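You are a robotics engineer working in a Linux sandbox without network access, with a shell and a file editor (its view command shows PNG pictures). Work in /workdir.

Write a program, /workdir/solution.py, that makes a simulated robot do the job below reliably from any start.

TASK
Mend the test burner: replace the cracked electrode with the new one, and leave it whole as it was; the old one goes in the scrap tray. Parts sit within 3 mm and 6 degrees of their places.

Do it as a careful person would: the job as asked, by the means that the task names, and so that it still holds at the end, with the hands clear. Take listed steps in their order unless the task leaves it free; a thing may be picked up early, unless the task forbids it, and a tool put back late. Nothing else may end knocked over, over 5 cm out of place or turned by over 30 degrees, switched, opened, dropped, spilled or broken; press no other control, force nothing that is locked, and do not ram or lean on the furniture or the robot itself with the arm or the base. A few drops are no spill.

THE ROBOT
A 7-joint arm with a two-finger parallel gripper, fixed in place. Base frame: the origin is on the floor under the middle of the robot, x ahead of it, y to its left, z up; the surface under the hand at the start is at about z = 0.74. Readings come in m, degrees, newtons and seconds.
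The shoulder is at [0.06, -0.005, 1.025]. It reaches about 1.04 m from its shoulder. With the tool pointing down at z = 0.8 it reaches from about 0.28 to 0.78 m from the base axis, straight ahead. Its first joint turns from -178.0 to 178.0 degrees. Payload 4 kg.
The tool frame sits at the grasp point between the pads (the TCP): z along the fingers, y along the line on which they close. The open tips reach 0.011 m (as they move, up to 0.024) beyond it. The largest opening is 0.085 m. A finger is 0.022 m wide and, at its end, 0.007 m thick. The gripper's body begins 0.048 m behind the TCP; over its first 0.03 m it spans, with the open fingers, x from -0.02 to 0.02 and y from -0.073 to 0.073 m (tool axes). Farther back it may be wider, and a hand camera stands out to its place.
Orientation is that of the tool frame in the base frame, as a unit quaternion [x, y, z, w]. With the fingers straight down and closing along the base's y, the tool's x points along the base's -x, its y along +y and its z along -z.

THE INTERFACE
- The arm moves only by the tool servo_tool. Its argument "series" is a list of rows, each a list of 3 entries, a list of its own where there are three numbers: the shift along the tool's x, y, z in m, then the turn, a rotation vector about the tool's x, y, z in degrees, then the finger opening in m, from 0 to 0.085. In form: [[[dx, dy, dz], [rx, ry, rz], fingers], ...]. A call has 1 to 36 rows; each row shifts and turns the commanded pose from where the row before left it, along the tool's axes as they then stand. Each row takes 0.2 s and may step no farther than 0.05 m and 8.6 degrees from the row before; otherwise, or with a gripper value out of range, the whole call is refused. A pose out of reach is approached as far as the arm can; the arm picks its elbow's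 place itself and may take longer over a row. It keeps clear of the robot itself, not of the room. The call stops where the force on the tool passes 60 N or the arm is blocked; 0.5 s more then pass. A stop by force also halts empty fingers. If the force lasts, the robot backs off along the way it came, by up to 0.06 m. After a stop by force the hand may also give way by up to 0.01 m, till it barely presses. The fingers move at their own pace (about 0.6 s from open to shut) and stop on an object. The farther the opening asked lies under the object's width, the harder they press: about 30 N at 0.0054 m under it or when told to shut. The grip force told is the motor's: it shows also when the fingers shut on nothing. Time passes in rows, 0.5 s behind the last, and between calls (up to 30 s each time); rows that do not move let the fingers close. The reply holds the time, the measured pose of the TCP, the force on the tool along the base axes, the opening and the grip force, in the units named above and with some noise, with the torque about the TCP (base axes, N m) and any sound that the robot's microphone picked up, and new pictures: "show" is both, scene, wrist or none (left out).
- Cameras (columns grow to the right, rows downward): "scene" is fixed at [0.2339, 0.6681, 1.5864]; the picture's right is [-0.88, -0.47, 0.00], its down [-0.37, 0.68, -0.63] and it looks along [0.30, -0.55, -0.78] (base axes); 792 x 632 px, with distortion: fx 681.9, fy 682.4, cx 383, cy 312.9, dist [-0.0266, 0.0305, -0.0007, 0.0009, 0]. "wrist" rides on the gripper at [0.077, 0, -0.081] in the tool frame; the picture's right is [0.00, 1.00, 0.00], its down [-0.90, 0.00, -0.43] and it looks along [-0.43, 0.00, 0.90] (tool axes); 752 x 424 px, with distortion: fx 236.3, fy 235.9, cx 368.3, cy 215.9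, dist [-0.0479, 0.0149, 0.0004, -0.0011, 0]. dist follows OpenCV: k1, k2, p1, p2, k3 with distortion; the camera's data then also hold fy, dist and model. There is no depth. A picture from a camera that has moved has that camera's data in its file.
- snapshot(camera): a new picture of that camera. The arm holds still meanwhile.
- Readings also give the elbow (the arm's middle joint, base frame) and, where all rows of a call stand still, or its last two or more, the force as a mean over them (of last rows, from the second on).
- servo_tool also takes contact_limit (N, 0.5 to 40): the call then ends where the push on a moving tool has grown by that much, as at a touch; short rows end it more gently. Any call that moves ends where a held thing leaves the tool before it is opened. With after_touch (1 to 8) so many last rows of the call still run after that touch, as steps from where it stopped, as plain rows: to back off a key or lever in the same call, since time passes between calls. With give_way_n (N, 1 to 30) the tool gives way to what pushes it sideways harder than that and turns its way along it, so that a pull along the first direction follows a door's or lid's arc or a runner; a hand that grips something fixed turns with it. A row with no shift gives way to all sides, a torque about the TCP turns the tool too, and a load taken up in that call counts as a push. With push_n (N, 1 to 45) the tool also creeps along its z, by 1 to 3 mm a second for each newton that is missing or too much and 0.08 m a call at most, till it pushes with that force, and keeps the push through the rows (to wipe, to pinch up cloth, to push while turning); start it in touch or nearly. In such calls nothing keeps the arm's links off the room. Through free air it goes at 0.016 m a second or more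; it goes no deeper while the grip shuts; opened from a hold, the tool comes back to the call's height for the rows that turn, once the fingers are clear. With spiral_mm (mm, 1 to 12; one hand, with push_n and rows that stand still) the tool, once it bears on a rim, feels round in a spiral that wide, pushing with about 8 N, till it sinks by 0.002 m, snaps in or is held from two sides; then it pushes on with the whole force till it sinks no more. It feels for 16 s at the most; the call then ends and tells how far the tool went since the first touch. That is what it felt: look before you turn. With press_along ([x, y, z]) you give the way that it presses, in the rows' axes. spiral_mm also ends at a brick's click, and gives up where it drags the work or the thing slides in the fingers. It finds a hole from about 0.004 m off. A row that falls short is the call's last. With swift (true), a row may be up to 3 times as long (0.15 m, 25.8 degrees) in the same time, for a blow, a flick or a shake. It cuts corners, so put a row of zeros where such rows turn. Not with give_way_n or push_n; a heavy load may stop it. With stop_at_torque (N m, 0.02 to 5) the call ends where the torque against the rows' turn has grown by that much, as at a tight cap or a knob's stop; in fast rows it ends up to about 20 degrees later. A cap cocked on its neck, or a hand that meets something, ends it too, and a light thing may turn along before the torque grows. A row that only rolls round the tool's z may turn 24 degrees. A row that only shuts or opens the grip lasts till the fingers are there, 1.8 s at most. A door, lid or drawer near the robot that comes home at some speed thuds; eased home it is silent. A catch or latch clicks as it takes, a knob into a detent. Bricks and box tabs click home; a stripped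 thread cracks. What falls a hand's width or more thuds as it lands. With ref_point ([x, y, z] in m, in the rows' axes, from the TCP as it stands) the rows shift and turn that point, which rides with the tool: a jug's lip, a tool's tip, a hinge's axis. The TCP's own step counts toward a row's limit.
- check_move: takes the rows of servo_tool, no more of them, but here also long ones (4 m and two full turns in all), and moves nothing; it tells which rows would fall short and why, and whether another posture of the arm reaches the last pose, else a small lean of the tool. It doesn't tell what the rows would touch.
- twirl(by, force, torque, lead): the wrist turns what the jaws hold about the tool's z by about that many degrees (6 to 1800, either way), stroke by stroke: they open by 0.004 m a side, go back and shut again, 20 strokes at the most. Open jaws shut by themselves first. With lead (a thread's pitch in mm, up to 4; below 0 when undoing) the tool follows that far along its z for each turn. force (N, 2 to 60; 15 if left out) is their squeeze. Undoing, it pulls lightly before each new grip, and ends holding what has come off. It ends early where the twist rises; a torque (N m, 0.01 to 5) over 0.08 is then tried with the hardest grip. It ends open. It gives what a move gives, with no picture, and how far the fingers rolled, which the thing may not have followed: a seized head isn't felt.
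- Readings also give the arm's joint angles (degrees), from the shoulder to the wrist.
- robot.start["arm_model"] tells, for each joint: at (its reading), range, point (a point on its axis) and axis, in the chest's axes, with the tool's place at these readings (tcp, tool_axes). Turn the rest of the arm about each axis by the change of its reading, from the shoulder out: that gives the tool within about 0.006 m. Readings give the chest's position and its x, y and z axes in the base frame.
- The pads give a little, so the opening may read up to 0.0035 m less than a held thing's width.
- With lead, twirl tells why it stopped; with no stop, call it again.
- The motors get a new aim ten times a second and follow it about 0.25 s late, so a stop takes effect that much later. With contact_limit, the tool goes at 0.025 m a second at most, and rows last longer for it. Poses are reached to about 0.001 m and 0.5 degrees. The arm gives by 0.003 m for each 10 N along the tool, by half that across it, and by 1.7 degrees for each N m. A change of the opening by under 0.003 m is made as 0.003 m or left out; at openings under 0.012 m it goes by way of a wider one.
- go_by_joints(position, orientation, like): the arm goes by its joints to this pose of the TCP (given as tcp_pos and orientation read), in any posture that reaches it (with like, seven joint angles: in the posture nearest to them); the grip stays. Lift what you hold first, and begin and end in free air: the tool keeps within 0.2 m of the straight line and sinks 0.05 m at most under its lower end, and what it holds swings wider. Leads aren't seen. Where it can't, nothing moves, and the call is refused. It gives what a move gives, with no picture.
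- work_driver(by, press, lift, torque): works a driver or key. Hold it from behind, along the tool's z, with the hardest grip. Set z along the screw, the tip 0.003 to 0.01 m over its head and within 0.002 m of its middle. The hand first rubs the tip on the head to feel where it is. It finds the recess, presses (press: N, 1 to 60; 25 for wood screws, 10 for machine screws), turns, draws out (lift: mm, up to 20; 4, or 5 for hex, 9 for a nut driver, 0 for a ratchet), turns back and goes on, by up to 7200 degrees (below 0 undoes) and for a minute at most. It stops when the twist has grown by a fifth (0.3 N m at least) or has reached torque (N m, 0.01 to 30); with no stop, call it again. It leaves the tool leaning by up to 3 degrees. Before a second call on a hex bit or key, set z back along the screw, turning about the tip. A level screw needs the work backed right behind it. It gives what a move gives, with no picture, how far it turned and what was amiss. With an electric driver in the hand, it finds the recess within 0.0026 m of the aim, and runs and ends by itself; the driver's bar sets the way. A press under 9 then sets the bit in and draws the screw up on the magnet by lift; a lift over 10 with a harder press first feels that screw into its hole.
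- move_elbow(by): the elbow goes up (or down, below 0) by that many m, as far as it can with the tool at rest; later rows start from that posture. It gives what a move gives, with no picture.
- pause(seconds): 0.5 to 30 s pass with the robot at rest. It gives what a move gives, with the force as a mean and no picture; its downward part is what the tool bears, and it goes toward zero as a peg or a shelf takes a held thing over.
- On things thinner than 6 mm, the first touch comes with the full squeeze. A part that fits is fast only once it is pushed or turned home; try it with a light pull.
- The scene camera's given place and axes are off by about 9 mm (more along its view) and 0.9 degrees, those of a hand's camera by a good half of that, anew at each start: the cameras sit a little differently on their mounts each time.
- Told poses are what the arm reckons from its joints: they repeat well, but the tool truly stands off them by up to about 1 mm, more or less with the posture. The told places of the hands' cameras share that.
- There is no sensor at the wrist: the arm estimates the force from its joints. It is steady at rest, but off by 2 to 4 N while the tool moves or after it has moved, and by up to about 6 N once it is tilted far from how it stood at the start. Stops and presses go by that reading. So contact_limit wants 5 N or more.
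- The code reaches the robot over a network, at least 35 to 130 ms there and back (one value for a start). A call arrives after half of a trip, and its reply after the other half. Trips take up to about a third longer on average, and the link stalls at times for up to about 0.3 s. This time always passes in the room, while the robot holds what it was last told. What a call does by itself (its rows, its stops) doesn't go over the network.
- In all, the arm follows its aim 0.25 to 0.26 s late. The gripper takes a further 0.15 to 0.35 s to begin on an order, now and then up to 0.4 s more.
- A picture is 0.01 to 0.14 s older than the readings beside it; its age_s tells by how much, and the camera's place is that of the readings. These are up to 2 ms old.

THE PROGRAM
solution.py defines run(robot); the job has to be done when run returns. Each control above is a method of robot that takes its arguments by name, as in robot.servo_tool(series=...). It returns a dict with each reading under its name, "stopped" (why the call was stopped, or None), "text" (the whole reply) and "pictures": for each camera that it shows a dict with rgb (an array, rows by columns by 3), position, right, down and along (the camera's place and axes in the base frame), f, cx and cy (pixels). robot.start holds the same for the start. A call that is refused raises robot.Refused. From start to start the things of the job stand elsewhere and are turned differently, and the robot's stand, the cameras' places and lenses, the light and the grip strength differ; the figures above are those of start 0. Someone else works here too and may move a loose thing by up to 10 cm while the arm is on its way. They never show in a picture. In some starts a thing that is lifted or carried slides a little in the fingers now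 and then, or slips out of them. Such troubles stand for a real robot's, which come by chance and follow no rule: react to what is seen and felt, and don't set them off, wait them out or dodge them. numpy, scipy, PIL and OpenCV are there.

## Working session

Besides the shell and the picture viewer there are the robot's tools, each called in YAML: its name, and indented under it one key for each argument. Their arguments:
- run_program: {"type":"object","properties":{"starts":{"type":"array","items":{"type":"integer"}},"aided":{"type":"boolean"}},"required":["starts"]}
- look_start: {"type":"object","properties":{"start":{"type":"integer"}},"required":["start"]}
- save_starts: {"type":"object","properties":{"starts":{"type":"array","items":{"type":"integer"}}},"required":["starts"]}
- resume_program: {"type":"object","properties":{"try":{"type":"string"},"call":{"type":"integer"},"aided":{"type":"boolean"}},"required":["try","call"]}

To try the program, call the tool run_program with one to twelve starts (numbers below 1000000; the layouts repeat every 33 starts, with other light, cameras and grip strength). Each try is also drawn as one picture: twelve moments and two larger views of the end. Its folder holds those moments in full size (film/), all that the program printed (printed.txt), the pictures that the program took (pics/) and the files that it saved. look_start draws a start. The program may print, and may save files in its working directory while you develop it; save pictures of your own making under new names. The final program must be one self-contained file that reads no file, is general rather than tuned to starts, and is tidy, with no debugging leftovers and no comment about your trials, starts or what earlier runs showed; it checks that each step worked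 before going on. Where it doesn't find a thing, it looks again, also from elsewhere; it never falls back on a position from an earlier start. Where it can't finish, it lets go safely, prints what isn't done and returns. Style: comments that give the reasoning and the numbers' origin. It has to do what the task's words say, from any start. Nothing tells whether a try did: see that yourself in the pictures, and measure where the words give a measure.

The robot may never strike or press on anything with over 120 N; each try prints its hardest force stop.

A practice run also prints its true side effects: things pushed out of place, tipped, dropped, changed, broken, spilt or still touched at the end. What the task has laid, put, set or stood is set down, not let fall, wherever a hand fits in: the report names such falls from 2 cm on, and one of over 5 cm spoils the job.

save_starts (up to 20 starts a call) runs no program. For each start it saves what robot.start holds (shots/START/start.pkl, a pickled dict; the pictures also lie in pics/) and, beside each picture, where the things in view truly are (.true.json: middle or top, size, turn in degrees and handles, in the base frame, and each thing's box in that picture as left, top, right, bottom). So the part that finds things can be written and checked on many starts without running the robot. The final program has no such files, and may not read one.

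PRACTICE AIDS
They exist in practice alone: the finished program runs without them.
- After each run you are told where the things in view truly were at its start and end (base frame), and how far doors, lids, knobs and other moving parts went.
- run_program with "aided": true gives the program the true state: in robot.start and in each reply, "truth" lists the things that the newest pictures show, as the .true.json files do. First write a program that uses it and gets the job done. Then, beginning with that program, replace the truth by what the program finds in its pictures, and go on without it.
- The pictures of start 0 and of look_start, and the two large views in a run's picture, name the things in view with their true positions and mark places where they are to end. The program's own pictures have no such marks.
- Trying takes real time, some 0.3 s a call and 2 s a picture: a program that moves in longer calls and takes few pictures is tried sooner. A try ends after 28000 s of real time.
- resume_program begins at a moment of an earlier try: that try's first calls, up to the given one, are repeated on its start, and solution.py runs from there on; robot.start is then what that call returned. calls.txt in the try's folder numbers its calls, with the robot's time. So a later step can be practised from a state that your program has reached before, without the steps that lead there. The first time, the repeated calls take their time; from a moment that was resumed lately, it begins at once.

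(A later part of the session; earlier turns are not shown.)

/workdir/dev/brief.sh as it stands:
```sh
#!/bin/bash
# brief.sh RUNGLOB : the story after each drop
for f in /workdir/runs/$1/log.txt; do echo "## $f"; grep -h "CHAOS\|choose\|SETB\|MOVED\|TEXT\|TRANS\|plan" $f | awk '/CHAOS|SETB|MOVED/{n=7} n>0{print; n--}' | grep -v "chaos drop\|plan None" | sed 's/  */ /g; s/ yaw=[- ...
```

```bash
cd /workdir; cat dev/p6_job.py; cat dev/hooks.py
```

```text
# ----------------------------------------------------------------------------
# The job
# ----------------------------------------------------------------------------
FINGER_ROOM = 0.014  # how much wider than a part the fingers open
LEANING_ROOM = 0.12  # a hand that leans by 60 degrees passes over the parts from this far on
TOUCH = 10  # N; the force reading is off by up to 4 N in motion and 6 N when tilted


def grasps(part):
    """Tool poses in the part's frame, each with a cost for being less than the best."""
    yaws, leans = np.arange(0, 360, part.sides), np.arange(-180, 180, 5)
    turns = np.array([pose(part.waist * UP, tool_axes(yaw, lean)) for yaw in yaws for lean in leans])
    # At yaw 0 the camera is on the side of the crown's notch, which it needs to see.
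    blind = 3 * ramp(np.abs(wrapped(np.repeat(yaws, len(leans)))), 50, 125) * bool(part.mark)
    poses, costs = [], []
    for aside, share in itertools.product((0, 4, -4, 7.5, -7.5), (1, 0.7, 0.45, 0.25)):
        poses.append(turns @ pose((aside * MM, 0, share * part.depth - tip_reach(part.width))))
        costs.append(blind + abs(aside) / 4 + 3 * (1 - share))
    return np.concatenate(poses), np.concatenate(costs)


def way_up(tool):
    """The steepest way up that runs along the pads."""
    return unit(UP - tool[2, 1] * tool[:3, 1])


class Job(Cell):
    def __init__(self, robot):
        super().__init__(robot)
        self.order = [self.new, self.crown, self.cap, self.support]
        self.doubted = None  # a thing that may not be where it is believed to be
        self.lay = np.eye(3)  # the axes of the part in work, as it lay before it was picked
        self.surveyed = self.scrapped = False

    # -- what is to be done ---------------------------------------------------
    def is_seated(self, part):
        """Within 2.3 mm and 4.5 degrees: more than the seats' play, less than the task allows."""
        if part.T is None or part is self.held:
            return False
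        off = inverse(self.seat(part)) @ part.T
        yaw = wrapped(yaw_of(off), part.period) if part.period else 0
        place = apply(off, part.middle) - part.middle
        return (np.hypot(*place[:2]) < 2.3 * MM and -4 * MM < place[2] < 2 * MM
                and tilt_of(off) < 4.5 and abs(yaw) < 4.5)

    def is_parked(self, part):
        return (tilt_of(part.T) < 8 and self.is_on_bench(part)
                and part.clearance(self.others(part)) > 8 * MM)

    def is_in_tray(self, part):
        return np.all(np.abs(apply(inverse(self.tray.T), part.centre())) < (0.046, 0.066, 0.035))

    def next_step(self):
        """The part to move and its goals, in the order of the leaflet's steps.

        A crown that has fallen goes by way of the bench, where its notch shows.
        """
        self.scrapped = self.scrapped or self.is_in_tray(self.old)
        missing = list(itertools.dropwhile(self.is_seated, self.order))
        for part in missing[::-1]:
            if (part is not missing[0] or part.mark) and not self.is_parked(part):
                return part, self.on_bench
        if not self.scrapped:
            return self.old, self.in_tray
        return (missing[0], self.on_seat) if missing else (None, None)

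    def work(self):
        for _ in range(30):  # the job takes 8 steps if nothing goes amiss
            try:
                if not self.surveyed:
                    self.survey()
                    self.surveyed = True
                if self.doubted:
                    self.locate(self.doubted)
                    self.doubted = None
                part, goals = self.next_step()
                if part is None:
                    return
                self.transfer(part, goals)
            except Lost:
                raise
            except Setback:
                self.free_hand()
        raise Setback("too many steps went amiss")

    # -- goals: lists of a cost and a pose of the part --------------------------
    def on_seat(self, part):
        """Of the turns that fit, the one that it had is preferred."""
        seat = self.seat(part)
        if part is self.crown:
            # The notch goes to where the electrode stands within its play.
            x, y, _ = apply(inverse(seat), self.new.centre())
            seat = seat @ level(0, 0, 0, np.degrees(np.arctan2(-y, -x)))
        return [(0.0 if yaw == 0 or part is self.new else 1.0, seat @ level(0, 0, 0, yaw))
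                for yaw in range(0, 360, part.period or 15)]

    def in_tray(self, part):
        """Standing or lying, as it is."""
        floor = self.tray.solids[0].high[2]
        rests = [part.resting(turn("z", yaw) @ self.lay) for yaw in range(0, 360, 20)]
        return [(np.hypot(x, y) / 0.04, shifted(rest, apply(self.tray.T, (x, y, floor))))
                for x, y in itertools.product((0, -0.022, 0.022), (0, -0.04, 0.04))
                for rest in rests]

    def bare_place(self, part, wanted=0.03):
        """Bare mat near by, well within reach, with the wanted room round the part for the hand.

        What can roll is not carried toward the bench's edge.
        """
        places = grid(self.burner.T[:3, 3], 0.35, 0.01)
        room = self.not_bare.query(places[:, :2])[0]
        for other in self.others(part):
            room = np.minimum(room, cKDTree(apply(other.T, other.wireframe)[:, :2])
                              .query(places[:, :2])[0] - 0.02 * (other is self.new))
        room -= max(np.hypot(*part.wireframe[:, :2].T).max(), 0.035)
        far = np.hypot(*(places - self.arm.shoulder)[:, :2].T)
        worth = (np.minimum(room, wanted) - 0.1 * np.hypot(*(places - part.centre())[:, :2].T)
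                 - np.maximum(np.abs(far - 0.5) - 0.15, 0)
                 + np.minimum(self.from_edge(places), 0.2) * (-0.05 if part is self.support else 0.2))
        worth[(room < 0.012) | (self.from_edge(places) < 0.07)] = -np.inf
        if worth.max() == -np.inf:
            raise Setback("no bare place on the bench")
        return places[worth.argmax()]

    def on_bench(self, part):
        place = self.bare_place(part)
        return [(0.0, level(*place, yaw_of(part.T) + yaw)) for yaw in range(0, 360, 15)]

    def laid_outward(self, part):
        """As it lies, but with its foot away from the robot: the hand can right it from there."""
        place = self.bare_place(part, LEANING_ROOM)
        by = self.arm.bearing(place) + 180 - np.degrees(np.arctan2(self.lay[1, 2], self.lay[0, 2]))
        return [(abs(yaw) / 30, shifted(part.resting(turn("z", by + yaw) @ self.lay), place))
                for yaw in range(-45, 46, 15)]

    def turned_over(self, part):
        """On its rim, leaning so far that it tips onto its foot; the hand can turn it no farther.

        The cap's middle passes over its rim's edge at 85 degrees.
        """
        place, spins = self.bare_place(part, LEANING_ROOM), turned(360, part.sides)
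        return [((tilt - 60) / 3, shifted(part.resting(axes @ spin), place))
                for tilt in (80, 75, 70, 60) for axes in turned(360, 30, tilt) for spin in spins]

    # -- planning -------------------------------------------------------------
    def posture_cost(self, tools):
        """Best are fingers that point down, close on the level and are well within reach.

        The pose 40 mm higher has to be within reach too.
        """
        raised = tools.copy()
        raised[..., 2, 3] += 0.04
        strain = np.maximum(self.arm.strain(tools), self.arm.strain(raised))
        lean = np.degrees(np.arccos(np.clip(-tools[..., 2, 2], -1, 1)))
        roll = np.degrees(np.arcsin(np.clip(np.abs(tools[..., 2, 1]), 0, 1)))
        cost = 2 * ramp(strain, 0.6, 1) ** 2 + lean / 30 + roll / 5
        return np.where((strain < 1) & (lean < 75) & (roll < 25), cost, np.inf)

    def crowding_cost(self, hand, tool, part):
        """Under 1 mm of clearance will not do; from 4 mm on more is of no use."""
        least = 4 * MM
        for rise in (0, 0.03):
            hand.T = shifted(tool, rise * way_up(tool))
            least = hand.clearance(self.others(part), self.bench, least, MM)
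            if least <= MM:
                return np.inf
        return 0.35 * (4 - least / MM) ** 2

    def best_goal(self, part, hand, grasp, goals, start):
        """The cost and the pose of the best goal for this grasp."""
        tools = np.array([T for _, T in goals]) @ grasp
        turning = 1 - tools[:, :3, 1] @ start[:3, 1]
        costs = np.array([cost for cost, _ in goals]) + self.posture_cost(tools) + 0.3 * turning
        best = (np.inf, None)
        for k in np.argsort(costs):
            if costs[k] >= best[0]:
                break
            total = costs[k] + self.crowding_cost(hand, tools[k], part)
            if total < best[0]:
                best = (total, goals[k][1])
        return best

    def swept_hand(self, part):
        """All that the fingers pass through in gripping the part, but for the last 2 mm."""
        return make_hand(None, part.width + 0.004, FINGER_ROOM - 0.004, whole=True)

    def plan(self, part, goals):
        """The grasp, in the part's frame, that best serves to take it to one of the goals."""
        hand = self.swept_hand(part)
        poses, costs = grasps(part)
        costs = costs + self.posture_cost(part.T @ poses)
        poses, costs = poses[costs < np.inf], costs[costs < np.inf]
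        bounds = costs + np.min([cost + self.posture_cost(T @ poses) for cost, T in goals], axis=0)
        best = (np.inf, None)
        for k in np.argsort(bounds):
            if bounds[k] >= best[0] - 0.3:
                break
            tool = part.T @ poses[k]
            total = costs[k] + self.crowding_cost(hand, tool, part)
            hand.T = tool
            if total + bounds[k] - costs[k] < best[0] and hand.clearance([part], most=MM) >= MM:
                total += self.best_goal(part, hand, poses[k], goals, tool)[0]
                if total < best[0]:
                    best = (total, poses[k])
        return best[1]

    # -- picking and placing --------------------------------------------------
    def transfer(self, part, goals):
        """Take the part to its goal, or to where it can be gripped better."""
        self.doubted, self.lay = part, part.T[:3, :3]
        part.choose_hold()
        detours = [self.turned_over] if tilt_of(part.T) > 120 else [self.on_bench]
        for goals in [goals] + detours + [self.laid_outward]:
            grasp = self.plan(part, goals(part))
            if grasp is not None:
                break
        else:
            raise Setback(f"no way to grip the {part.name}")
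        self.pick(part, grasp)
        self.place(part, goals)
        if goals != self.turned_over:
            self.inspect(part)
            self.doubted = None

    def confirm(self, part, within):
        """Measure a resting part afresh; it may have been moved meanwhile."""
        before, view = part.T, self.look()
        self.keep_track(view)
        spin = 6 if part.period or tilt_of(before) > 5 else 0
        score = measure(part, [view], self.others(part), ON_A_TOP[:5] + (spin,))
        if score < 0.4 or np.linalg.norm(part.centre() - apply(before, part.middle)) > within:
            raise Setback(f"the {part.name} is not where it was")

    def pick(self, part, grasp):
        arm = self.arm
        opening = part.width + FINGER_ROOM
        tool = part.T @ grasp
        tips = apply(tool, [(x, 0, tip_reach(opening)) for x in (-0.011, 0.011)])[:, 2].min()
        up = way_up(tool)
        over = (part.heights().max() - tips + 0.008) * up
        self.travel(shifted(tool, over + 0.03 * up), opening)
        self.confirm(part, 4 * MM)
        arm.move(shifted(part.T @ grasp, over), step=0.015)
        self.confirm(part, 2.5 * MM)
        tool = part.T @ grasp
        arm.move(shifted(tool, over), step=0.005)
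        if arm.move(tool, step=0.004, touch=TOUCH) and arm.tool[2, 3] > tool[2, 3] + 1.5 * MM:
            raise Setback(f"the fingers met something on the way to the {part.name}")
        arm.grip(0.0)
        if not self.grips(part):
            raise Setback(f"the fingers did not close on the {part.name}")
        self.held, self.in_hand = part, inverse(arm.tool) @ part.T
        # The pads have centred it between them.
        self.in_hand[1, 3] -= apply(self.in_hand, part.waist * UP)[1]
        self.watch_grip(self.look(), (1.5, 0.3, 0.3, 0.3, 0.7, 3), slides=[0])
        rise = 0.008 if self.is_on_bench(part) else part.entry + 0.005
        arm.move(shifted(arm.aim, rise * UP), step=0.004)

    def grips(self, part):
        """The pads give by up to 3.5 mm."""
        return -3.5 * MM < self.arm.gap - part.width < 2 * MM

    def watch_grip(self, view, spreads=(0.7, 0.3, 0.7, 0.5, 1.5, 2), slides=(0, 3, 6, 9)):
        """Measure how the part sits in the fingers; it may have slid down by some mm.

        An electrode is all but hidden between the pads, and is left to the touch.
        """
        part, tool = self.held, view.hand.T
        if not self.grips(part):
            raise Setback(f"the {part.name} has left the fingers")
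        if part in (self.old, self.new):
            return
        frame, tries = tool @ pose((0, 0, tip_reach(part.width) - part.depth)), []
        for slide in slides:
            part.T = shifted(tool @ self.in_hand, -slide * MM * way_up(tool))
            score = measure(part, [view], [], spreads, frame)
            tries.append((score - 0.1 * (slide > 0), part.T))
        part.T = best_first(tries)[0][1]
        self.in_hand = inverse(tool) @ part.T

    def place(self, part, goals):
        """Look from over the goal before going down: the tray or a neighbour may have moved."""
        arm, hand = self.arm, self.swept_hand(part)
        hover = {self.on_seat: part.entry + 0.011, self.in_tray: 0.04}.get(goals, 0.011)
        self.watch_grip(self.look())
        for _ in range(3):
            _, goal = self.best_goal(part, hand, inverse(self.in_hand), goals(part), arm.aim)
            if goal is None:
                raise Setback(f"the {part.name} cannot be set down as it is held")
            self.travel(shifted(goal @ inverse(self.in_hand), hover * UP))
            view = self.look()
            self.watch_grip(view)
            if not self.keep_track(view, self.tray if goals == self.in_tray else None):
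                break
        else:
            raise Setback(f"the place for the {part.name} is not to be trusted")
        if goals == self.on_seat:
            self.feel_in(part, self.sight_seat(view) @ goal)
        else:
            self.lower(part, goal, 0.005)
        self.release(part, goal[2, 3], goals == self.turned_over)

    def sight_seat(self, view):
        """How the burner stands off its known pose, as seen from this posture of the arm."""
        known = self.burner.T
        score = measure(self.burner, [view], self.others(self.burner) + [self.held],
                        (1.5, 1.5, 0.5, 0.1, 0.1, 0.4))
        seen, self.burner.T = self.burner.T, known
        return seen @ inverse(known) if score > 0.5 else np.eye(4)

    def lower(self, part, goal, over):
        """Lower the part from this far over the goal till it bears; returns how high that is."""
        arm, tool = self.arm, goal @ inverse(self.in_hand)
        arm.move(shifted(tool, over * UP), step=0.004)
        arm.move(shifted(tool, -0.006 * UP), step=0.0015, touch=TOUCH)
        if not self.grips(part):
            raise Setback(f"the {part.name} has left the fingers")
        return arm.tool[2, 3] - tool[2, 3]

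    def feel_in(self, part, goal):
        """Try the seat, and if the part bears on a rim, try again a little to each side.

        The wrist camera tells least along its own view, which slants along the tool's x.
        """
        arm, over = self.arm, part.entry + 0.005
        across = unit(arm.aim[:3, 1] * [1, 1, 0])
        for x, y in [(0, 0), (1, 0), (-1, 0), (0, 1), (0, -1), (2, 0), (-2, 0),
                     (1, 1), (-1, -1), (1, -1), (-1, 1), (3, 0), (-3, 0)]:
            aside = 1.1 * MM * (x * np.cross(across, UP) + y * across)
            height = self.lower(part, shifted(goal, aside), over)
            if height < part.slack:
                return
            arm.move(shifted(arm.aim, (over + 0.003 - height) * UP), step=0.004)
            self.watch_grip(self.look())
        raise Setback(f"the {part.name} did not go down into its place")

    def release(self, part, height, tipping):
        """A part that tips comes down on the fingers, which then draw back instead of up."""
        arm = self.arm
        part.T = at_height(arm.tool @ self.in_hand, height)
        arm.grip(part.width + FINGER_ROOM)
        self.held = None
        far = max(part.heights().max() - arm.aim[2, 3], 0) + 0.045
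        away = -arm.aim[:3, 2] if tipping else way_up(arm.aim)
        arm.move(shifted(arm.aim, far * away), step=0.008)

    def inspect(self, part):
        """See from two sides where the part has come to rest, and that nothing under it moved."""
        views = [self.look()]
        side = wrapped(lean_and_yaw(self.arm.aim[:3, :3])[1] - self.arm.bearing(part.centre()) - 180)
        height = self.arm.aim[2, 3] - self.bench
        views.append(self.look_from(part.centre(), 180 + side - 90 * np.sign(side + 1e-6), height))
        # Height shows mostly in apparent size, which tells little of a thin part.
        spreads = (3, 3, min(2, part.width / MM / 20), 2, 2, 4 if part.period else 0)
        if measure(part, views, self.others(part), spreads) < 0.45:
            raise Setback(f"the {part.name} is not where it was set down")
        if part.mark and self.is_parked(part):
            self.read_mark(part, views)
        if self.is_seated(part):
            for under in self.order[1:self.order.index(part)]:
                if measure(under, views, self.others(under), (1, 1, 0.5, 1, 1, 0)) < 0.45:
                    self.doubted = under
                    raise Setback(f"the {under.name} has left its place")
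        self.keep_track(views[-1])

    def free_hand(self):
        """After a setback: set down what is still held, and draw the hand up."""
        arm, part = self.arm, self.held
        if part and self.grips(part):
            try:
                self.place(part, self.on_bench)
                return
            except Setback:
                if self.grips(part):
                    arm.move(shifted(arm.aim, -0.2 * UP), step=0.003, touch=TOUCH)
        if part:
            part.T, self.doubted = arm.tool @ self.in_hand, part
        self.held = None
        if arm.opening == 0:
            arm.grip(min(arm.gap + FINGER_ROOM, WIDEST))
        arm.move(shifted(arm.aim, max(self.bench + VIEWING_HEIGHT - arm.aim[2, 3], 0) * UP),
                 step=0.01)


def run(robot):
    job = Job(robot)
    try:
        job.work()
        print("The burner is whole again with the new electrode; the old one is in the scrap tray.")
    except Setback as reason:
        job.free_hand()
        print(f"Not done: {reason}.")


# ======================= development hooks (not in the final file) =======================
import pickle, time, traceback, functools
_LOG=open('log.txt','w'); _REC=[]; _S=dict(job=None,truth={},npic=0,depth=0,t0=time.process_time())
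np.set_printoptions(precision=2,suppress=True,linewidth=200)
def _say(*a):
    j=_S['job']; t=j.arm.reply['time'] if j and hasattr(j,'arm') else 0
    print(f"{t:6.1f} c{_S.get('calls',0):<3} p{len(_REC)-1:<3}",' '*_S['depth'],*a,file=_LOG,flush=True)
def _fmt(T):
    j=_S['job']
    if T is None: return 'None'
    B=j.burner.T if j.burner.T is not None else np.eye(4)
    L=inverse(B)@T
    return f"uvz={L[:3,3]*1000} yaw={yaw_of(L):.1f} tilt={tilt_of(L):.1f}"
_NAMES={'cap':'enamel cap'}
def _err(th):
    t=_S['truth'].get(_NAMES.get(th.name,th.name))
    if t is None or th.T is None: return ''
    return f" ERR={(th.centre()-t['centre'])*1000} true yaw={t['yaw']} tilt={t['tilt']}"
def _wrap(owner,name,before=None,after=None):
    f=owner[name] if isinstance(owner,dict) else getattr(owner,name)
    @functools.wraps(f)
    def g(*a,**k):
        if before: before(*a,**k)
        _S['depth']+=1
        try: r=f(*a,**k)
        except Setback as e:
            if not getattr(e,'said',0): e.said=1; _say('SETBACK',name,e); print('setback',len(_REC)-1,e)
            raise
        finally: _S['depth']-=1
        if after: after(r,*a,**k)
        return r
    if isinstance(owner,dict): owner[name]=g
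    else: setattr(owner,name,g)
def _onread(r,arm,reply):
    _S['calls']=_S.get('calls',-1)+1
    for t in reply.get('truth',[]):
        if 'centre' in t: _S['truth'][t['name']]=t
    if reply.get('stopped') and 'as much as' not in reply['stopped']: _say('stopped:',reply['stopped'][:90],reply['force'])
    for l in reply['text'].split('\n'):
        if l.split(':')[0] not in ('time','tcp_pos','orientation','force','ft_torque','finger_gap','finger_force','joint angles','elbow','chest position','chest axes','truth',"joints allow a turn about the tool's z of",'mean force','stopped') and l.strip() and not l.startswith('stopped in'): _say('TEXT',l[:150])
def _onlook(v,job):
    r=dict(job.arm.reply); p=dict(r['pictures']['wrist']); p['rgb']=cv2.imencode('.png',p['rgb'])[1]; r['pictures']={'wrist':p}
    r.update(hand=v.hand.T,mount=job.mount.T,poses={t.name:t.T for t in job.things},held=job.held and job.held.name,in_hand=job.in_hand,call=_S['calls'],bench=job.bench)
    _REC.append(r); v.index=len(_REC)-1
def _onmeasure(r,thing,views,others,spreads,frame=None,reaches=None):
    if reaches and reaches[0]==7: return
    if reaches and r<0.5: return
    d=''
    if _S['job'].held is thing: _S.setdefault('ws',[]).append(r); return
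    _say('measure',thing.name,[getattr(v,'index',None) for v in views],f"{r:.2f}",_fmt(thing.T),f"moved={(thing.centre()-_S['c0'])*1000}",d,_err(thing))
_wrap(Arm,'_read',after=_onread); _wrap(Cell,'look',after=_onlook)
_wrap(globals(),'measure',before=lambda th,*a,**k:_S.update(c0=th.centre()),after=_onmeasure)
_wrap(globals(),'turn_to_mark',after=lambda r,th,*a:_say('mark',th.name,f"{r:.2f}",_fmt(th.T)))
_wrap(Cell,'calibrate',after=lambda r,j,p:_say('calibrate',bool(r),untwist(j.mount.T)[:3]*1000,np.degrees(untwist(j.mount.T)[3:]),None if j.burner.T is None else (j.burner.T[:3,3]*1000,round(yaw_of(j.burner.T),2))))
_wrap(Cell,'choose',after=lambda r,j,th,*a:_say('choose',th.name,r,_fmt(th.T),_err(th)))
_wrap(Cell,'locate',before=lambda j,th:_say('LOCATE',th.name))
_wrap(Cell,'keep_track',after=lambda r,j,v,*a:r and (_say('MOVED seen'),print('moved seen',len(_REC)-1)))
_wrap(Cell,'travel')
import os
_CH=dict(p=CHAOS,rng=None,armed=False)
_travel=Cell.travel; _move=Arm.move
def _ctravel(self,goal,opening=None):
    if _CH['rng'] is None: _CH['rng']=np.random.default_rng(int(abs(self.robot.start['joint angles'][0]*1e3+self.robot.start['pictures']['wrist']['f']*1e3))+SEED)
    _CH['armed']=bool(self.held) and _CH['rng'].random()<_CH['p'].get(self.held.name,_CH['p'].get('*',0)) and _CH.get('n',0)<_CH['p'].get('max',99) and _CH.get(self.held.name,0)<_CH['p'].get('each',99)
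    return _travel(self,goal,opening)
def _cmove(self,*goals,**k):
    if _CH['armed']:
        _CH['armed']=False; _CH['n']=_CH.get('n',0)+1
        w=self.way(goals,k['step']); xy=np.array([T[:2,3] for T in w]); d=np.linalg.norm(xy-xy[0],axis=1)
        want=_CH['rng'].uniform(0.05,0.95)*d.max(); n=int(np.argmax(d>=want))
        j=_S['job']
        if _CH['p'].get('edge'):
            w=self.way(goals,0.004); L=np.array([apply(inverse(j.burner.T)@T@j.in_hand,j.held.middle)[:2] for T in w]); e=np.max(np.abs(L)-(0.065,0.069),axis=1)
            want=_CH['rng'].uniform(*_CH['p']['edge']); n=int(np.argmin(np.abs(e-want)))
            if abs(e[n]-want)>0.005 or n<1: _CH['n']-=1; return _move(self,*goals,**k)
            w=w[:n+1][::-4][::-1]; w=[None]+w; n=len(w)-1
        _CH[j.held.name]=_CH.get(j.held.name,0)+1; _move(self,*w[1:n+1],step=1.0); _say('CHAOS drop',j.held.name,_fmt(self.tool@j.in_hand)); print('chaos',j.held.name)
        _move(self,opening=min(j.held.width+0.02,0.085),rest=5); _move(self,opening=0.0,rest=1) if False else None
        self.gap=j.held.width+0.02
        raise Setback('chaos drop')
    return _move(self,*goals,**k)
Cell.travel=_ctravel; Arm.move=_cmove
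_wrap(Job,'transfer',before=lambda j,p,g:_say('=== TRANSFER',p.name,g.__name__,f"cpu={time.process_time()-_S['t0']:.0f}"))
def _onplan(r,j,p,g):
    if r is None: _say('plan None'); return
    T=p.T@r; l,y=lean_and_yaw(T[:3,:3]); w=apply(inverse(r),p.waist*UP)*1000
    _say('plan',f"rel yaw={(y-j.arm.bearing(T[:3,3]))%360:.0f} lean={np.degrees(np.linalg.norm(l)):.0f} aside={-w[0]:.1f} depth={tip_reach(p.width)*1000-w[2]:.1f} strain={j.arm.strain(T):.2f}")
_wrap(Job,'plan',after=_onplan)
_wrap(Job,'lower',after=lambda r,j,p,goal,*a:_say('lowered to',_fmt(goal),f'height={r*1000:.1f}','force',j.arm.reply['force']))
def _onwatch(r,j,v,*a,**k):
    th=j.held; H=j.in_hand; _say('grip',th.name,[v.index],' '.join(f'{s:.2f}' for s in _S.pop('ws',[])),_fmt(th.T),f"inhand waist={apply(H,th.waist*UP)*1000} gap={v.gap}",_err(th))
_wrap(Job,'watch_grip',after=_onwatch)
for _n in ('pick','place','inspect','confirm','free_hand','work'): _wrap(Job,_n,before=lambda j,*a,_n=_n:_n!='confirm' and _say(_n))
_run=run; _init=Job.__init__
def _newinit(self,robot): _S['job']=self; _init(self,robot)
Job.__init__=_newinit
def run(robot):
    try: _run(robot)
    except Exception: print(traceback.format_exc()[-300:]); _say(traceback.format_exc())
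    _say('END',f"cpu={time.process_time()-_S['t0']:.0f}")
    pickle.dump(_REC,open('log.pkl','wb'))
```

```bash
cd /workdir; dev/brief.sh "024_start27" | head -70; echo; dev/brief.sh "024_start35" | head -70; cat dev/lib.py dev/t8.py dev/t12.py dev/t13.py dev/show.py
```

```text
## /workdir/runs/024_start27/log.txt
p31 CHAOS drop cracked electrode uvz=[-12.62 70.36 44.97] tilt=0.6
p33 choose cracked electrode True uvz=[ 4.62 66.22 40.31] tilt=101.0 ERR=[ 0.38 -0.3 0.18] true tilt=89
p33 choose cracked electrode True uvz=[ 4.66 66.02 39.19] tilt=97.3 ERR=[ 0.62 -0.55 0.29] true tilt=89
p33 === TRANSFER cracked electrode in_tray 
p33 plan rel lean=18 aside=7.5 depth=2.0 strain=0.53
p38 choose scrap tray True uvz=[ 50.11 300.03 -1.17] tilt=0.1 ERR=[-0.36 0.15 -0.09] true tilt=0
p40 === TRANSFER new electrode on_seat 
p44 CHAOS drop new electrode uvz=[-51.19 -10.56 52.96] tilt=0.2
p46 choose new electrode False None 
p46 choose new electrode False None 
p48 choose new electrode False None 
p48 choose new electrode False None 
p50 choose new electrode False None 
p50 choose new electrode True uvz=[-36.7 -61.84 31.08] tilt=3.0 ERR=[ 13.45 -49.95 2.13] true tilt=0
p63 SETBACK inspect the flame crown is not where it was set down
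p65 choose flame crown True uvz=[ -59.23 -250.6 -0.06] tilt=0.1 ERR=[-0.34 0.42 0.17] true tilt=0
p65 === TRANSFER new electrode on_seat 
p65 plan rel lean=17 aside=-0.0 depth=8.0 strain=0.14
p66 SETBACK confirm the new electrode is not where it was
p68 choose new electrode False None 
p68 choose new electrode False None 
p70 choose new electrode False None 
p70 choose new electrode False None 
p72 choose new electrode False None 
p72 choose new electrode False None 
p86 SETBACK locate the new electrode was not found

## /workdir/runs/024_start35/log.txt
p-1 SETBACK calibrate the robot refused a move: it found no way there; nothing moved
p4 choose leaflet True uvz=[ 208.49 -116.13 0.05] tilt=0.2 ERR=[ 8.51 -2.2 0.33] true tilt=0
p6 choose spare socket True uvz=[ 49.64 -200.1 -0.14] tilt=0.1 
p6 choose scrap tray True uvz=[ 50.04 299.98 0.26] tilt=1.1 ERR=[-0.96 0.49 1.07] true tilt=0
p6 choose new electrode True uvz=[129.73 -94.11 0.04] tilt=0.2 ERR=[-0.34 0.59 0.86] true tilt=0
p6 === TRANSFER pan support on_bench 
p6 plan rel lean=0 aside=-0.0 depth=8.5 strain=0.23
p31 CHAOS drop cracked electrode uvz=[-18.68 47.38 45.56] tilt=0.5
p33 choose cracked electrode True uvz=[-18.75 47.86 29.99] tilt=0.0 ERR=[-0.65 0.6 0.8 ] true tilt=0
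p33 choose cracked electrode True uvz=[-19.12 47.76 29.9 ] tilt=1.0 ERR=[-0.67 0.57 0.71] true tilt=0
p33 === TRANSFER cracked electrode in_tray 
p33 plan rel lean=9 aside=0.0 depth=8.0 strain=0.57
p38 choose scrap tray True uvz=[ 49.88 300.28 -0.6 ] tilt=0.1 ERR=[-1.06 0.39 0.21] true tilt=0
p38 SETBACK place the arm fell short of its goal
p40 choose cracked electrode True uvz=[ 51.05 300.46 6.07] tilt=0.0 ERR=[-1.35 0.32 0.89] true tilt=0
p40 choose cracked electrode True uvz=[ 50.85 300.84 6.59] tilt=1.4 ERR=[-1.29 0.34 1.4 ] true tilt=0
p40 === TRANSFER new electrode on_seat 
p40 plan rel lean=0 aside=-0.0 depth=8.0 strain=0.72
p44 CHAOS drop new electrode uvz=[ 49.02 -47.75 40.15] tilt=0.4
p46 choose new electrode False None 
p46 choose new electrode True uvz=[165.83 81.85 11.65] tilt=105.4 ERR=[ 16.11 181.17 -30.22] true tilt=97
p48 choose new electrode True uvz=[166.56 100.48 10.32] tilt=101.0 ERR=[ 27.69 167.31 -30.09] true tilt=97
p48 === TRANSFER new electrode on_seat 
p48 SETBACK transfer no way to grip the new electrode
p50 choose new electrode False None 
p50 choose new electrode True uvz=[166.9 99.13 10.45] tilt=96.5 ERR=[ 29.04 166.39 -28.43] true tilt=97
p50 === TRANSFER new electrode on_seat 
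p50 SETBACK transfer no way to grip the new electrode
p52 choose new electrode False None 
p52 choose new electrode True uvz=[ 33.89 -82.31 15.47] tilt=102.0 ERR=[ 62.09 -32.43 -25.26] true tilt=97
p54 choose new electrode False uvz=[ 33.89 -82.31 15.47] tilt=102.0 ERR=[ 62.09 -32.43 -25.26] true tilt=97
p54 choose new electrode False uvz=[ 33.89 -82.31 15.47] tilt=102.0 ERR=[ 62.09 -32.43 -25.26] true tilt=97
p56 choose new electrode False None 
p56 choose new electrode True uvz=[168.15 91.86 -1.21] tilt=17.3 ERR=[ 20.17 178.78 -19.28] true tilt=97
p58 SETBACK pick the fingers did not close on the new electrode
p60 choose new electrode False None 
p60 choose new electrode False None 
p62 choose new electrode False None 
p62 choose new electrode True uvz=[158.7 87.14 8.92] tilt=101.3 ERR=[ 34.78 161.28 -31.57] true tilt=97
p62 === TRANSFER new electrode on_seat 
p62 SETBACK transfer no way to grip the new electrode
p64 choose new electrode False None 
p64 choose new electrode False None 
p66 choose new electrode False None 
p66 choose new electrode True uvz=[163.06 81.37 -1.81] tilt=8.8 ERR=[ 23.86 164.9 -19.22] true tilt=97
p66 === TRANSFER new electrode on_seat 
p66 plan rel lean=21 aside=-4.0 depth=5.6 strain=0.64
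p68 SETBACK pick the fingers did not close on the new electrode
p70 choose new electrode False None 
p70 choose new electrode False None 
p72 choose new electrode False None 
p72 choose new electrode False None 
p74 choose new electrode False None 
p74 choose new electrode True uvz=[ -66.07 -136.31 38.32] tilt=111.2 ERR=[ 22.41 -170.69 -5.41] true tilt=97
p84 SETBACK confirm the new electrode is not where it was
p86 choose new electrode False None 
p86 choose new electrode True uvz=[ -67.04 -223.28 10.44] tilt=7.3 ERR=[ 75.71 -218.35 -6.91] true tilt=97
p88 choose new electrode False uvz=[ -67.04 -223.28 10.44] tilt=7.3 ERR=[ 75.71 -218.35 -6.91] true tilt=97
p88 choose new electrode True uvz=[ -76.27 -243.73 27.04] tilt=14.0 ERR=[ 86.02 -232.53 9.28] true tilt=97
p88 === TRANSFER flame crown on_bench 
p88 plan rel lean=0 aside=-0.0 depth=6.3 strain=0.89
p96 SETBACK confirm the new electrode is not where it was
p98 choose new electrode False None 
p98 choose new electrode True uvz=[-56.14 -86.17 40.66] tilt=101.2 ERR=[-27.67 -99.1 0.19] true tilt=97
p100 choose new electrode False uvz=[-56.14 -86.17 40.66] tilt=101.2 ERR=[-27.67 -99.1 0.19] true tilt=97
p100 choose new electrode False uvz=[-56.14 -86.17 40.66] tilt=101.2 ERR=[-27.67 -99.1 0.19] true tilt=97
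p102 choose new electrode False None 
p102 choose new electrode False None 
p118 SETBACK locate the new electrode was not found
import sys,pickle,time,json,glob
sys.path.insert(0,'/workdir/dev')
for f in sorted(glob.glob('/workdir/dev/p[1-9]_*.py')):
    if 'old' not in f: exec(compile(open(f).read(),f,'exec'),globals())
from mont import mont
np.set_printoptions(precision=2,suppress=True,linewidth=160)
MT=pose((0.077,0,-0.0815),Rotation.from_matrix(np.array([[0,-.90276,-.43014],[1,0,0],[0,-.43014,.90276]])).as_matrix())
def mkview(l,mount,cam='wrist'):
    v=View(l['pictures'][cam],mount,None)
    tool=v.told@inverse(MT) if cam=='wrist' else pose(l['tcp_pos'],Rotation.from_quat(l['orientation']).as_matrix())
    v.hand=make_hand(tool,l['finger_gap']); v.gap=l['finger_gap']; return v
def draw(v,bodies=(),traces=(),crop=None,scale=1.0,mask=None,gamma=0.8):
    if crop is None: crop=(0,0)+tuple(v.size)
    im=v.image.copy()
    if mask is not None: im[...,2]+=70*(1-mask)
    im=np.uint8(255*(im[crop[1]:crop[3],crop[0]:crop[2],::-1].clip(0,255)/255.)**gamma)
    im=cv2.resize(im,None,fx=scale,fy=scale,interpolation=cv2.INTER_CUBIC)
    def dot(q,c,r=12): cv2.circle(im,tuple(np.int32(((q-crop[:2]+0.5)*scale-0.5)*16)),r,c,-1,cv2.LINE_AA,4)
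    for b in bodies:
        X,_=b.edges(v.eye,0.003,'tbsm'); X=X[v.shows(X)]
        if len(X)==0: continue
        if b.solids: X=X[~b.hides(X,v.eye,0.0002)]
        for q in v.project(X): dot(q,(0,255,255),8)
    for t in traces:
        if t.view is v:
            for q,m,w in zip(v.project(apply(t.body.T,t.points)),t.misses(),t.weights): dot(q,(255,128,0) if w<0.15 else (0,255,0) if abs(m)<0.6 else (0,0,255))
    return im
def around(v,p,w,h):
    c=v.project(np.asarray(p)); x=int(np.clip(c[0]-w/2,0,v.size[0]-w)); y=int(np.clip(c[1]-h/2,0,v.size[1]-h)); return (x,y,x+w,y+h)
def truth(l,name):
    for t in l.get('truth',[]):
        if t['name']==name and 'centre' in t: return t
def load(run):
    R=pickle.load(open(sorted(glob.glob(f'/workdir/runs/{run}*/log.pkl'),key=len)[0],'rb'))
    return R
def getview(R,i):
    r=R[i]; p=dict(r['pictures']['wrist']); p['rgb']=cv2.imdecode(p['rgb'],1); m=Mount(); m.T=R[-1]['mount']
    v=View(p,m,make_hand(r['hand'],r['finger_gap'])); v.gap=r['finger_gap']; v.index=i; return v
def getthings(R,i):
    th=[make_burner(),make_tray(),make_board(),make_support(),make_cap(),make_crown(),make_electrode('cracked electrode','other'),make_electrode('new electrode','pale'),make_leaflet(0)]
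    for t in th: t.T=R[i]['poses'].get(t.name)
    return {t.name:t for t in th}
from lib import *
def mkcell(R,i):
    c=Job.__new__(Job); th=getthings(R,i); th['cracked electrode']=make_electrode('cracked electrode','brown'); th['cracked electrode'].T=R[i]['poses']['cracked electrode']
    c.burner,c.tray,c.board,c.support,c.cap,c.crown,c.old,c.new,c.leaflet=[th[n] for n in ('burner','scrap tray','spare socket','pan support','cap','flame crown','cracked electrode','new electrode','leaflet')]
    c.held=th.get(R[i]['held']); c.bench=c.burner.T[2,3]
    c.extent=np.array([[1,0,-9.]]); return c
if __name__=='__main__':
  R=load('011')
  for ii in ([25,26],[27,28],[29,30]):
    c=mkcell(R,ii[0]); V=[getview(R,i) for i in ii]; t=c.crown; t.T=None; t0=time.time()
    ok=c.find(t,V,np.array([.5,.15,.74]),0.2,True)
    print(ok,time.time()-t0); 
    if ok: print(t.centre()*1000,tilt_of(t.T),measure(t,V,c.others(t),ASKEW),t.clearance(c.others(t),c.bench,.01,-.01))
from t8 import *
def test(run,ii,name,tn=None,fallen=True):
    R=load(run); c=mkcell(R,ii[0]); V=[getview(R,i) for i in ii]; t=[x for x in c.things if x.name==name][0]; t.T=None; t0=time.time()
    tr=truth(R[ii[-1]],{'cap':'enamel cap'}.get(name,name)) or truth(R[ii[0]],{'cap':'enamel cap'}.get(name,name))
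    ok=c.find(t,V,V[0].hand.T[:3,3],0.2,fallen)
    if ok: print(run,ii,name,'err',(t.centre()-tr['centre'])*1000,'tilt %.0f true %d'%(tilt_of(t.T),tr['tilt']),'edges %.2f like %.2f'%(measure(t,V,c.others(t),ON_A_TOP),likeness(t,t.T,cue_layers(t,V,[]))[0]),'%.1fs'%(time.time()-t0))
    else: print(run,ii,name,'NOT FOUND',tr and (tr['centre'],tr['tilt']),'%.1fs'%(time.time()-t0))
    return c,t,V
if __name__=='__main__':
    for a in (('020_start21',[18,19]),('020_start21',[21,22]),('020_start21',[23,24]),('020_start17',[24,25]),('020_start17',[27,28]),('020_start17',[80,81]),('020_start7',[18,19]),('020_start7',[24,25]),('020_start30',[18,19])):
        c,t,V=test(*a,'cap')
from t8 import *
import model0
R=load(sys.argv[1]); c=mkcell(R,7); V=[getview(R,i) for i in range(7)]; c.map_bench(V); c=(lambda d:(setattr(d,'extent',c.extent),setattr(d,'not_bare',c.not_bare),d)[-1])(mkcell(R,int(sys.argv[2])))
class Rb: pass
rb=Rb(); rb.start=dict(R[18],arm_model=model0.MODEL); c.arm=Arm(rb); c.order=[c.new,c.crown,c.cap,c.support]
def rep(p,goals):
    t0=time.time(); c.lay=p.T[:3,:3]; p.choose_hold(); G=goals(p); g=c.plan(p,G)
    if g is None: print(p.name,goals.__name__,'None',f'{time.time()-t0:.1f}s'); return
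    T=p.T@g; w=apply(inverse(g),p.waist*UP)*1000; _,goal=c.best_goal(p,c.swept_hand(p),g,G,T); E=goal@g
    print(p.name,goals.__name__,f'{time.time()-t0:.1f}s lean at pick',np.degrees(np.arccos(-T[2,2])).round(),'cam up' if T[2,0]>0 else 'cam down','aside',w[0].round(1),'depth',(tip_reach(p.width)*1000-w[2]).round(1),'goal tilt',tilt_of(goal).round(),'lean',np.degrees(np.arccos(-E[2,2])).round(),'strain',c.arm.strain(T).round(2),c.arm.strain(E).round(2),apply(inverse(c.burner.T),goal[:3,3])*1000)
    return g
if __name__=='__main__':
  for p in (c.cap,):
    for uv in ((0.01,0.132),(-0.05,-0.17)):
        p.T=shifted(p.rests[1],apply(c.burner.T,uv+(0,)))
        rep(p,c.on_bench); rep(p,c.turned_over); p.T=None
from lib import *
# show.py run cols scale crop|- overlay(0/1) i j k ...
R=load(sys.argv[1]); crop=None if sys.argv[4]=='-' else tuple(int(v) for v in sys.argv[4].split(','))
ims=[]
for i in map(int,sys.argv[6:]):
    v=getview(R,i); th=[t for t in getthings(R,i if sys.argv[5]!='2' else min(i+1,len(R)-1)).values() if t.T is not None] if sys.argv[5]!='0' else []
    im=draw(v,th,crop=crop,scale=float(sys.argv[3])); cv2.putText(im,str(i),(3,15),0,0.6,(0,255,255),2); ims.append(im)
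mont(ims,int(sys.argv[2]))
```

```bash
cd /workdir/dev; python3 show.py 024_start27 2 1.0 - 0 45 46 49 50; cp ../pics/z.png ../pics/z1.png; python3 show.py 024_start35 2 1.0 - 0 45 46 47 48
```

```text
(no output)
```

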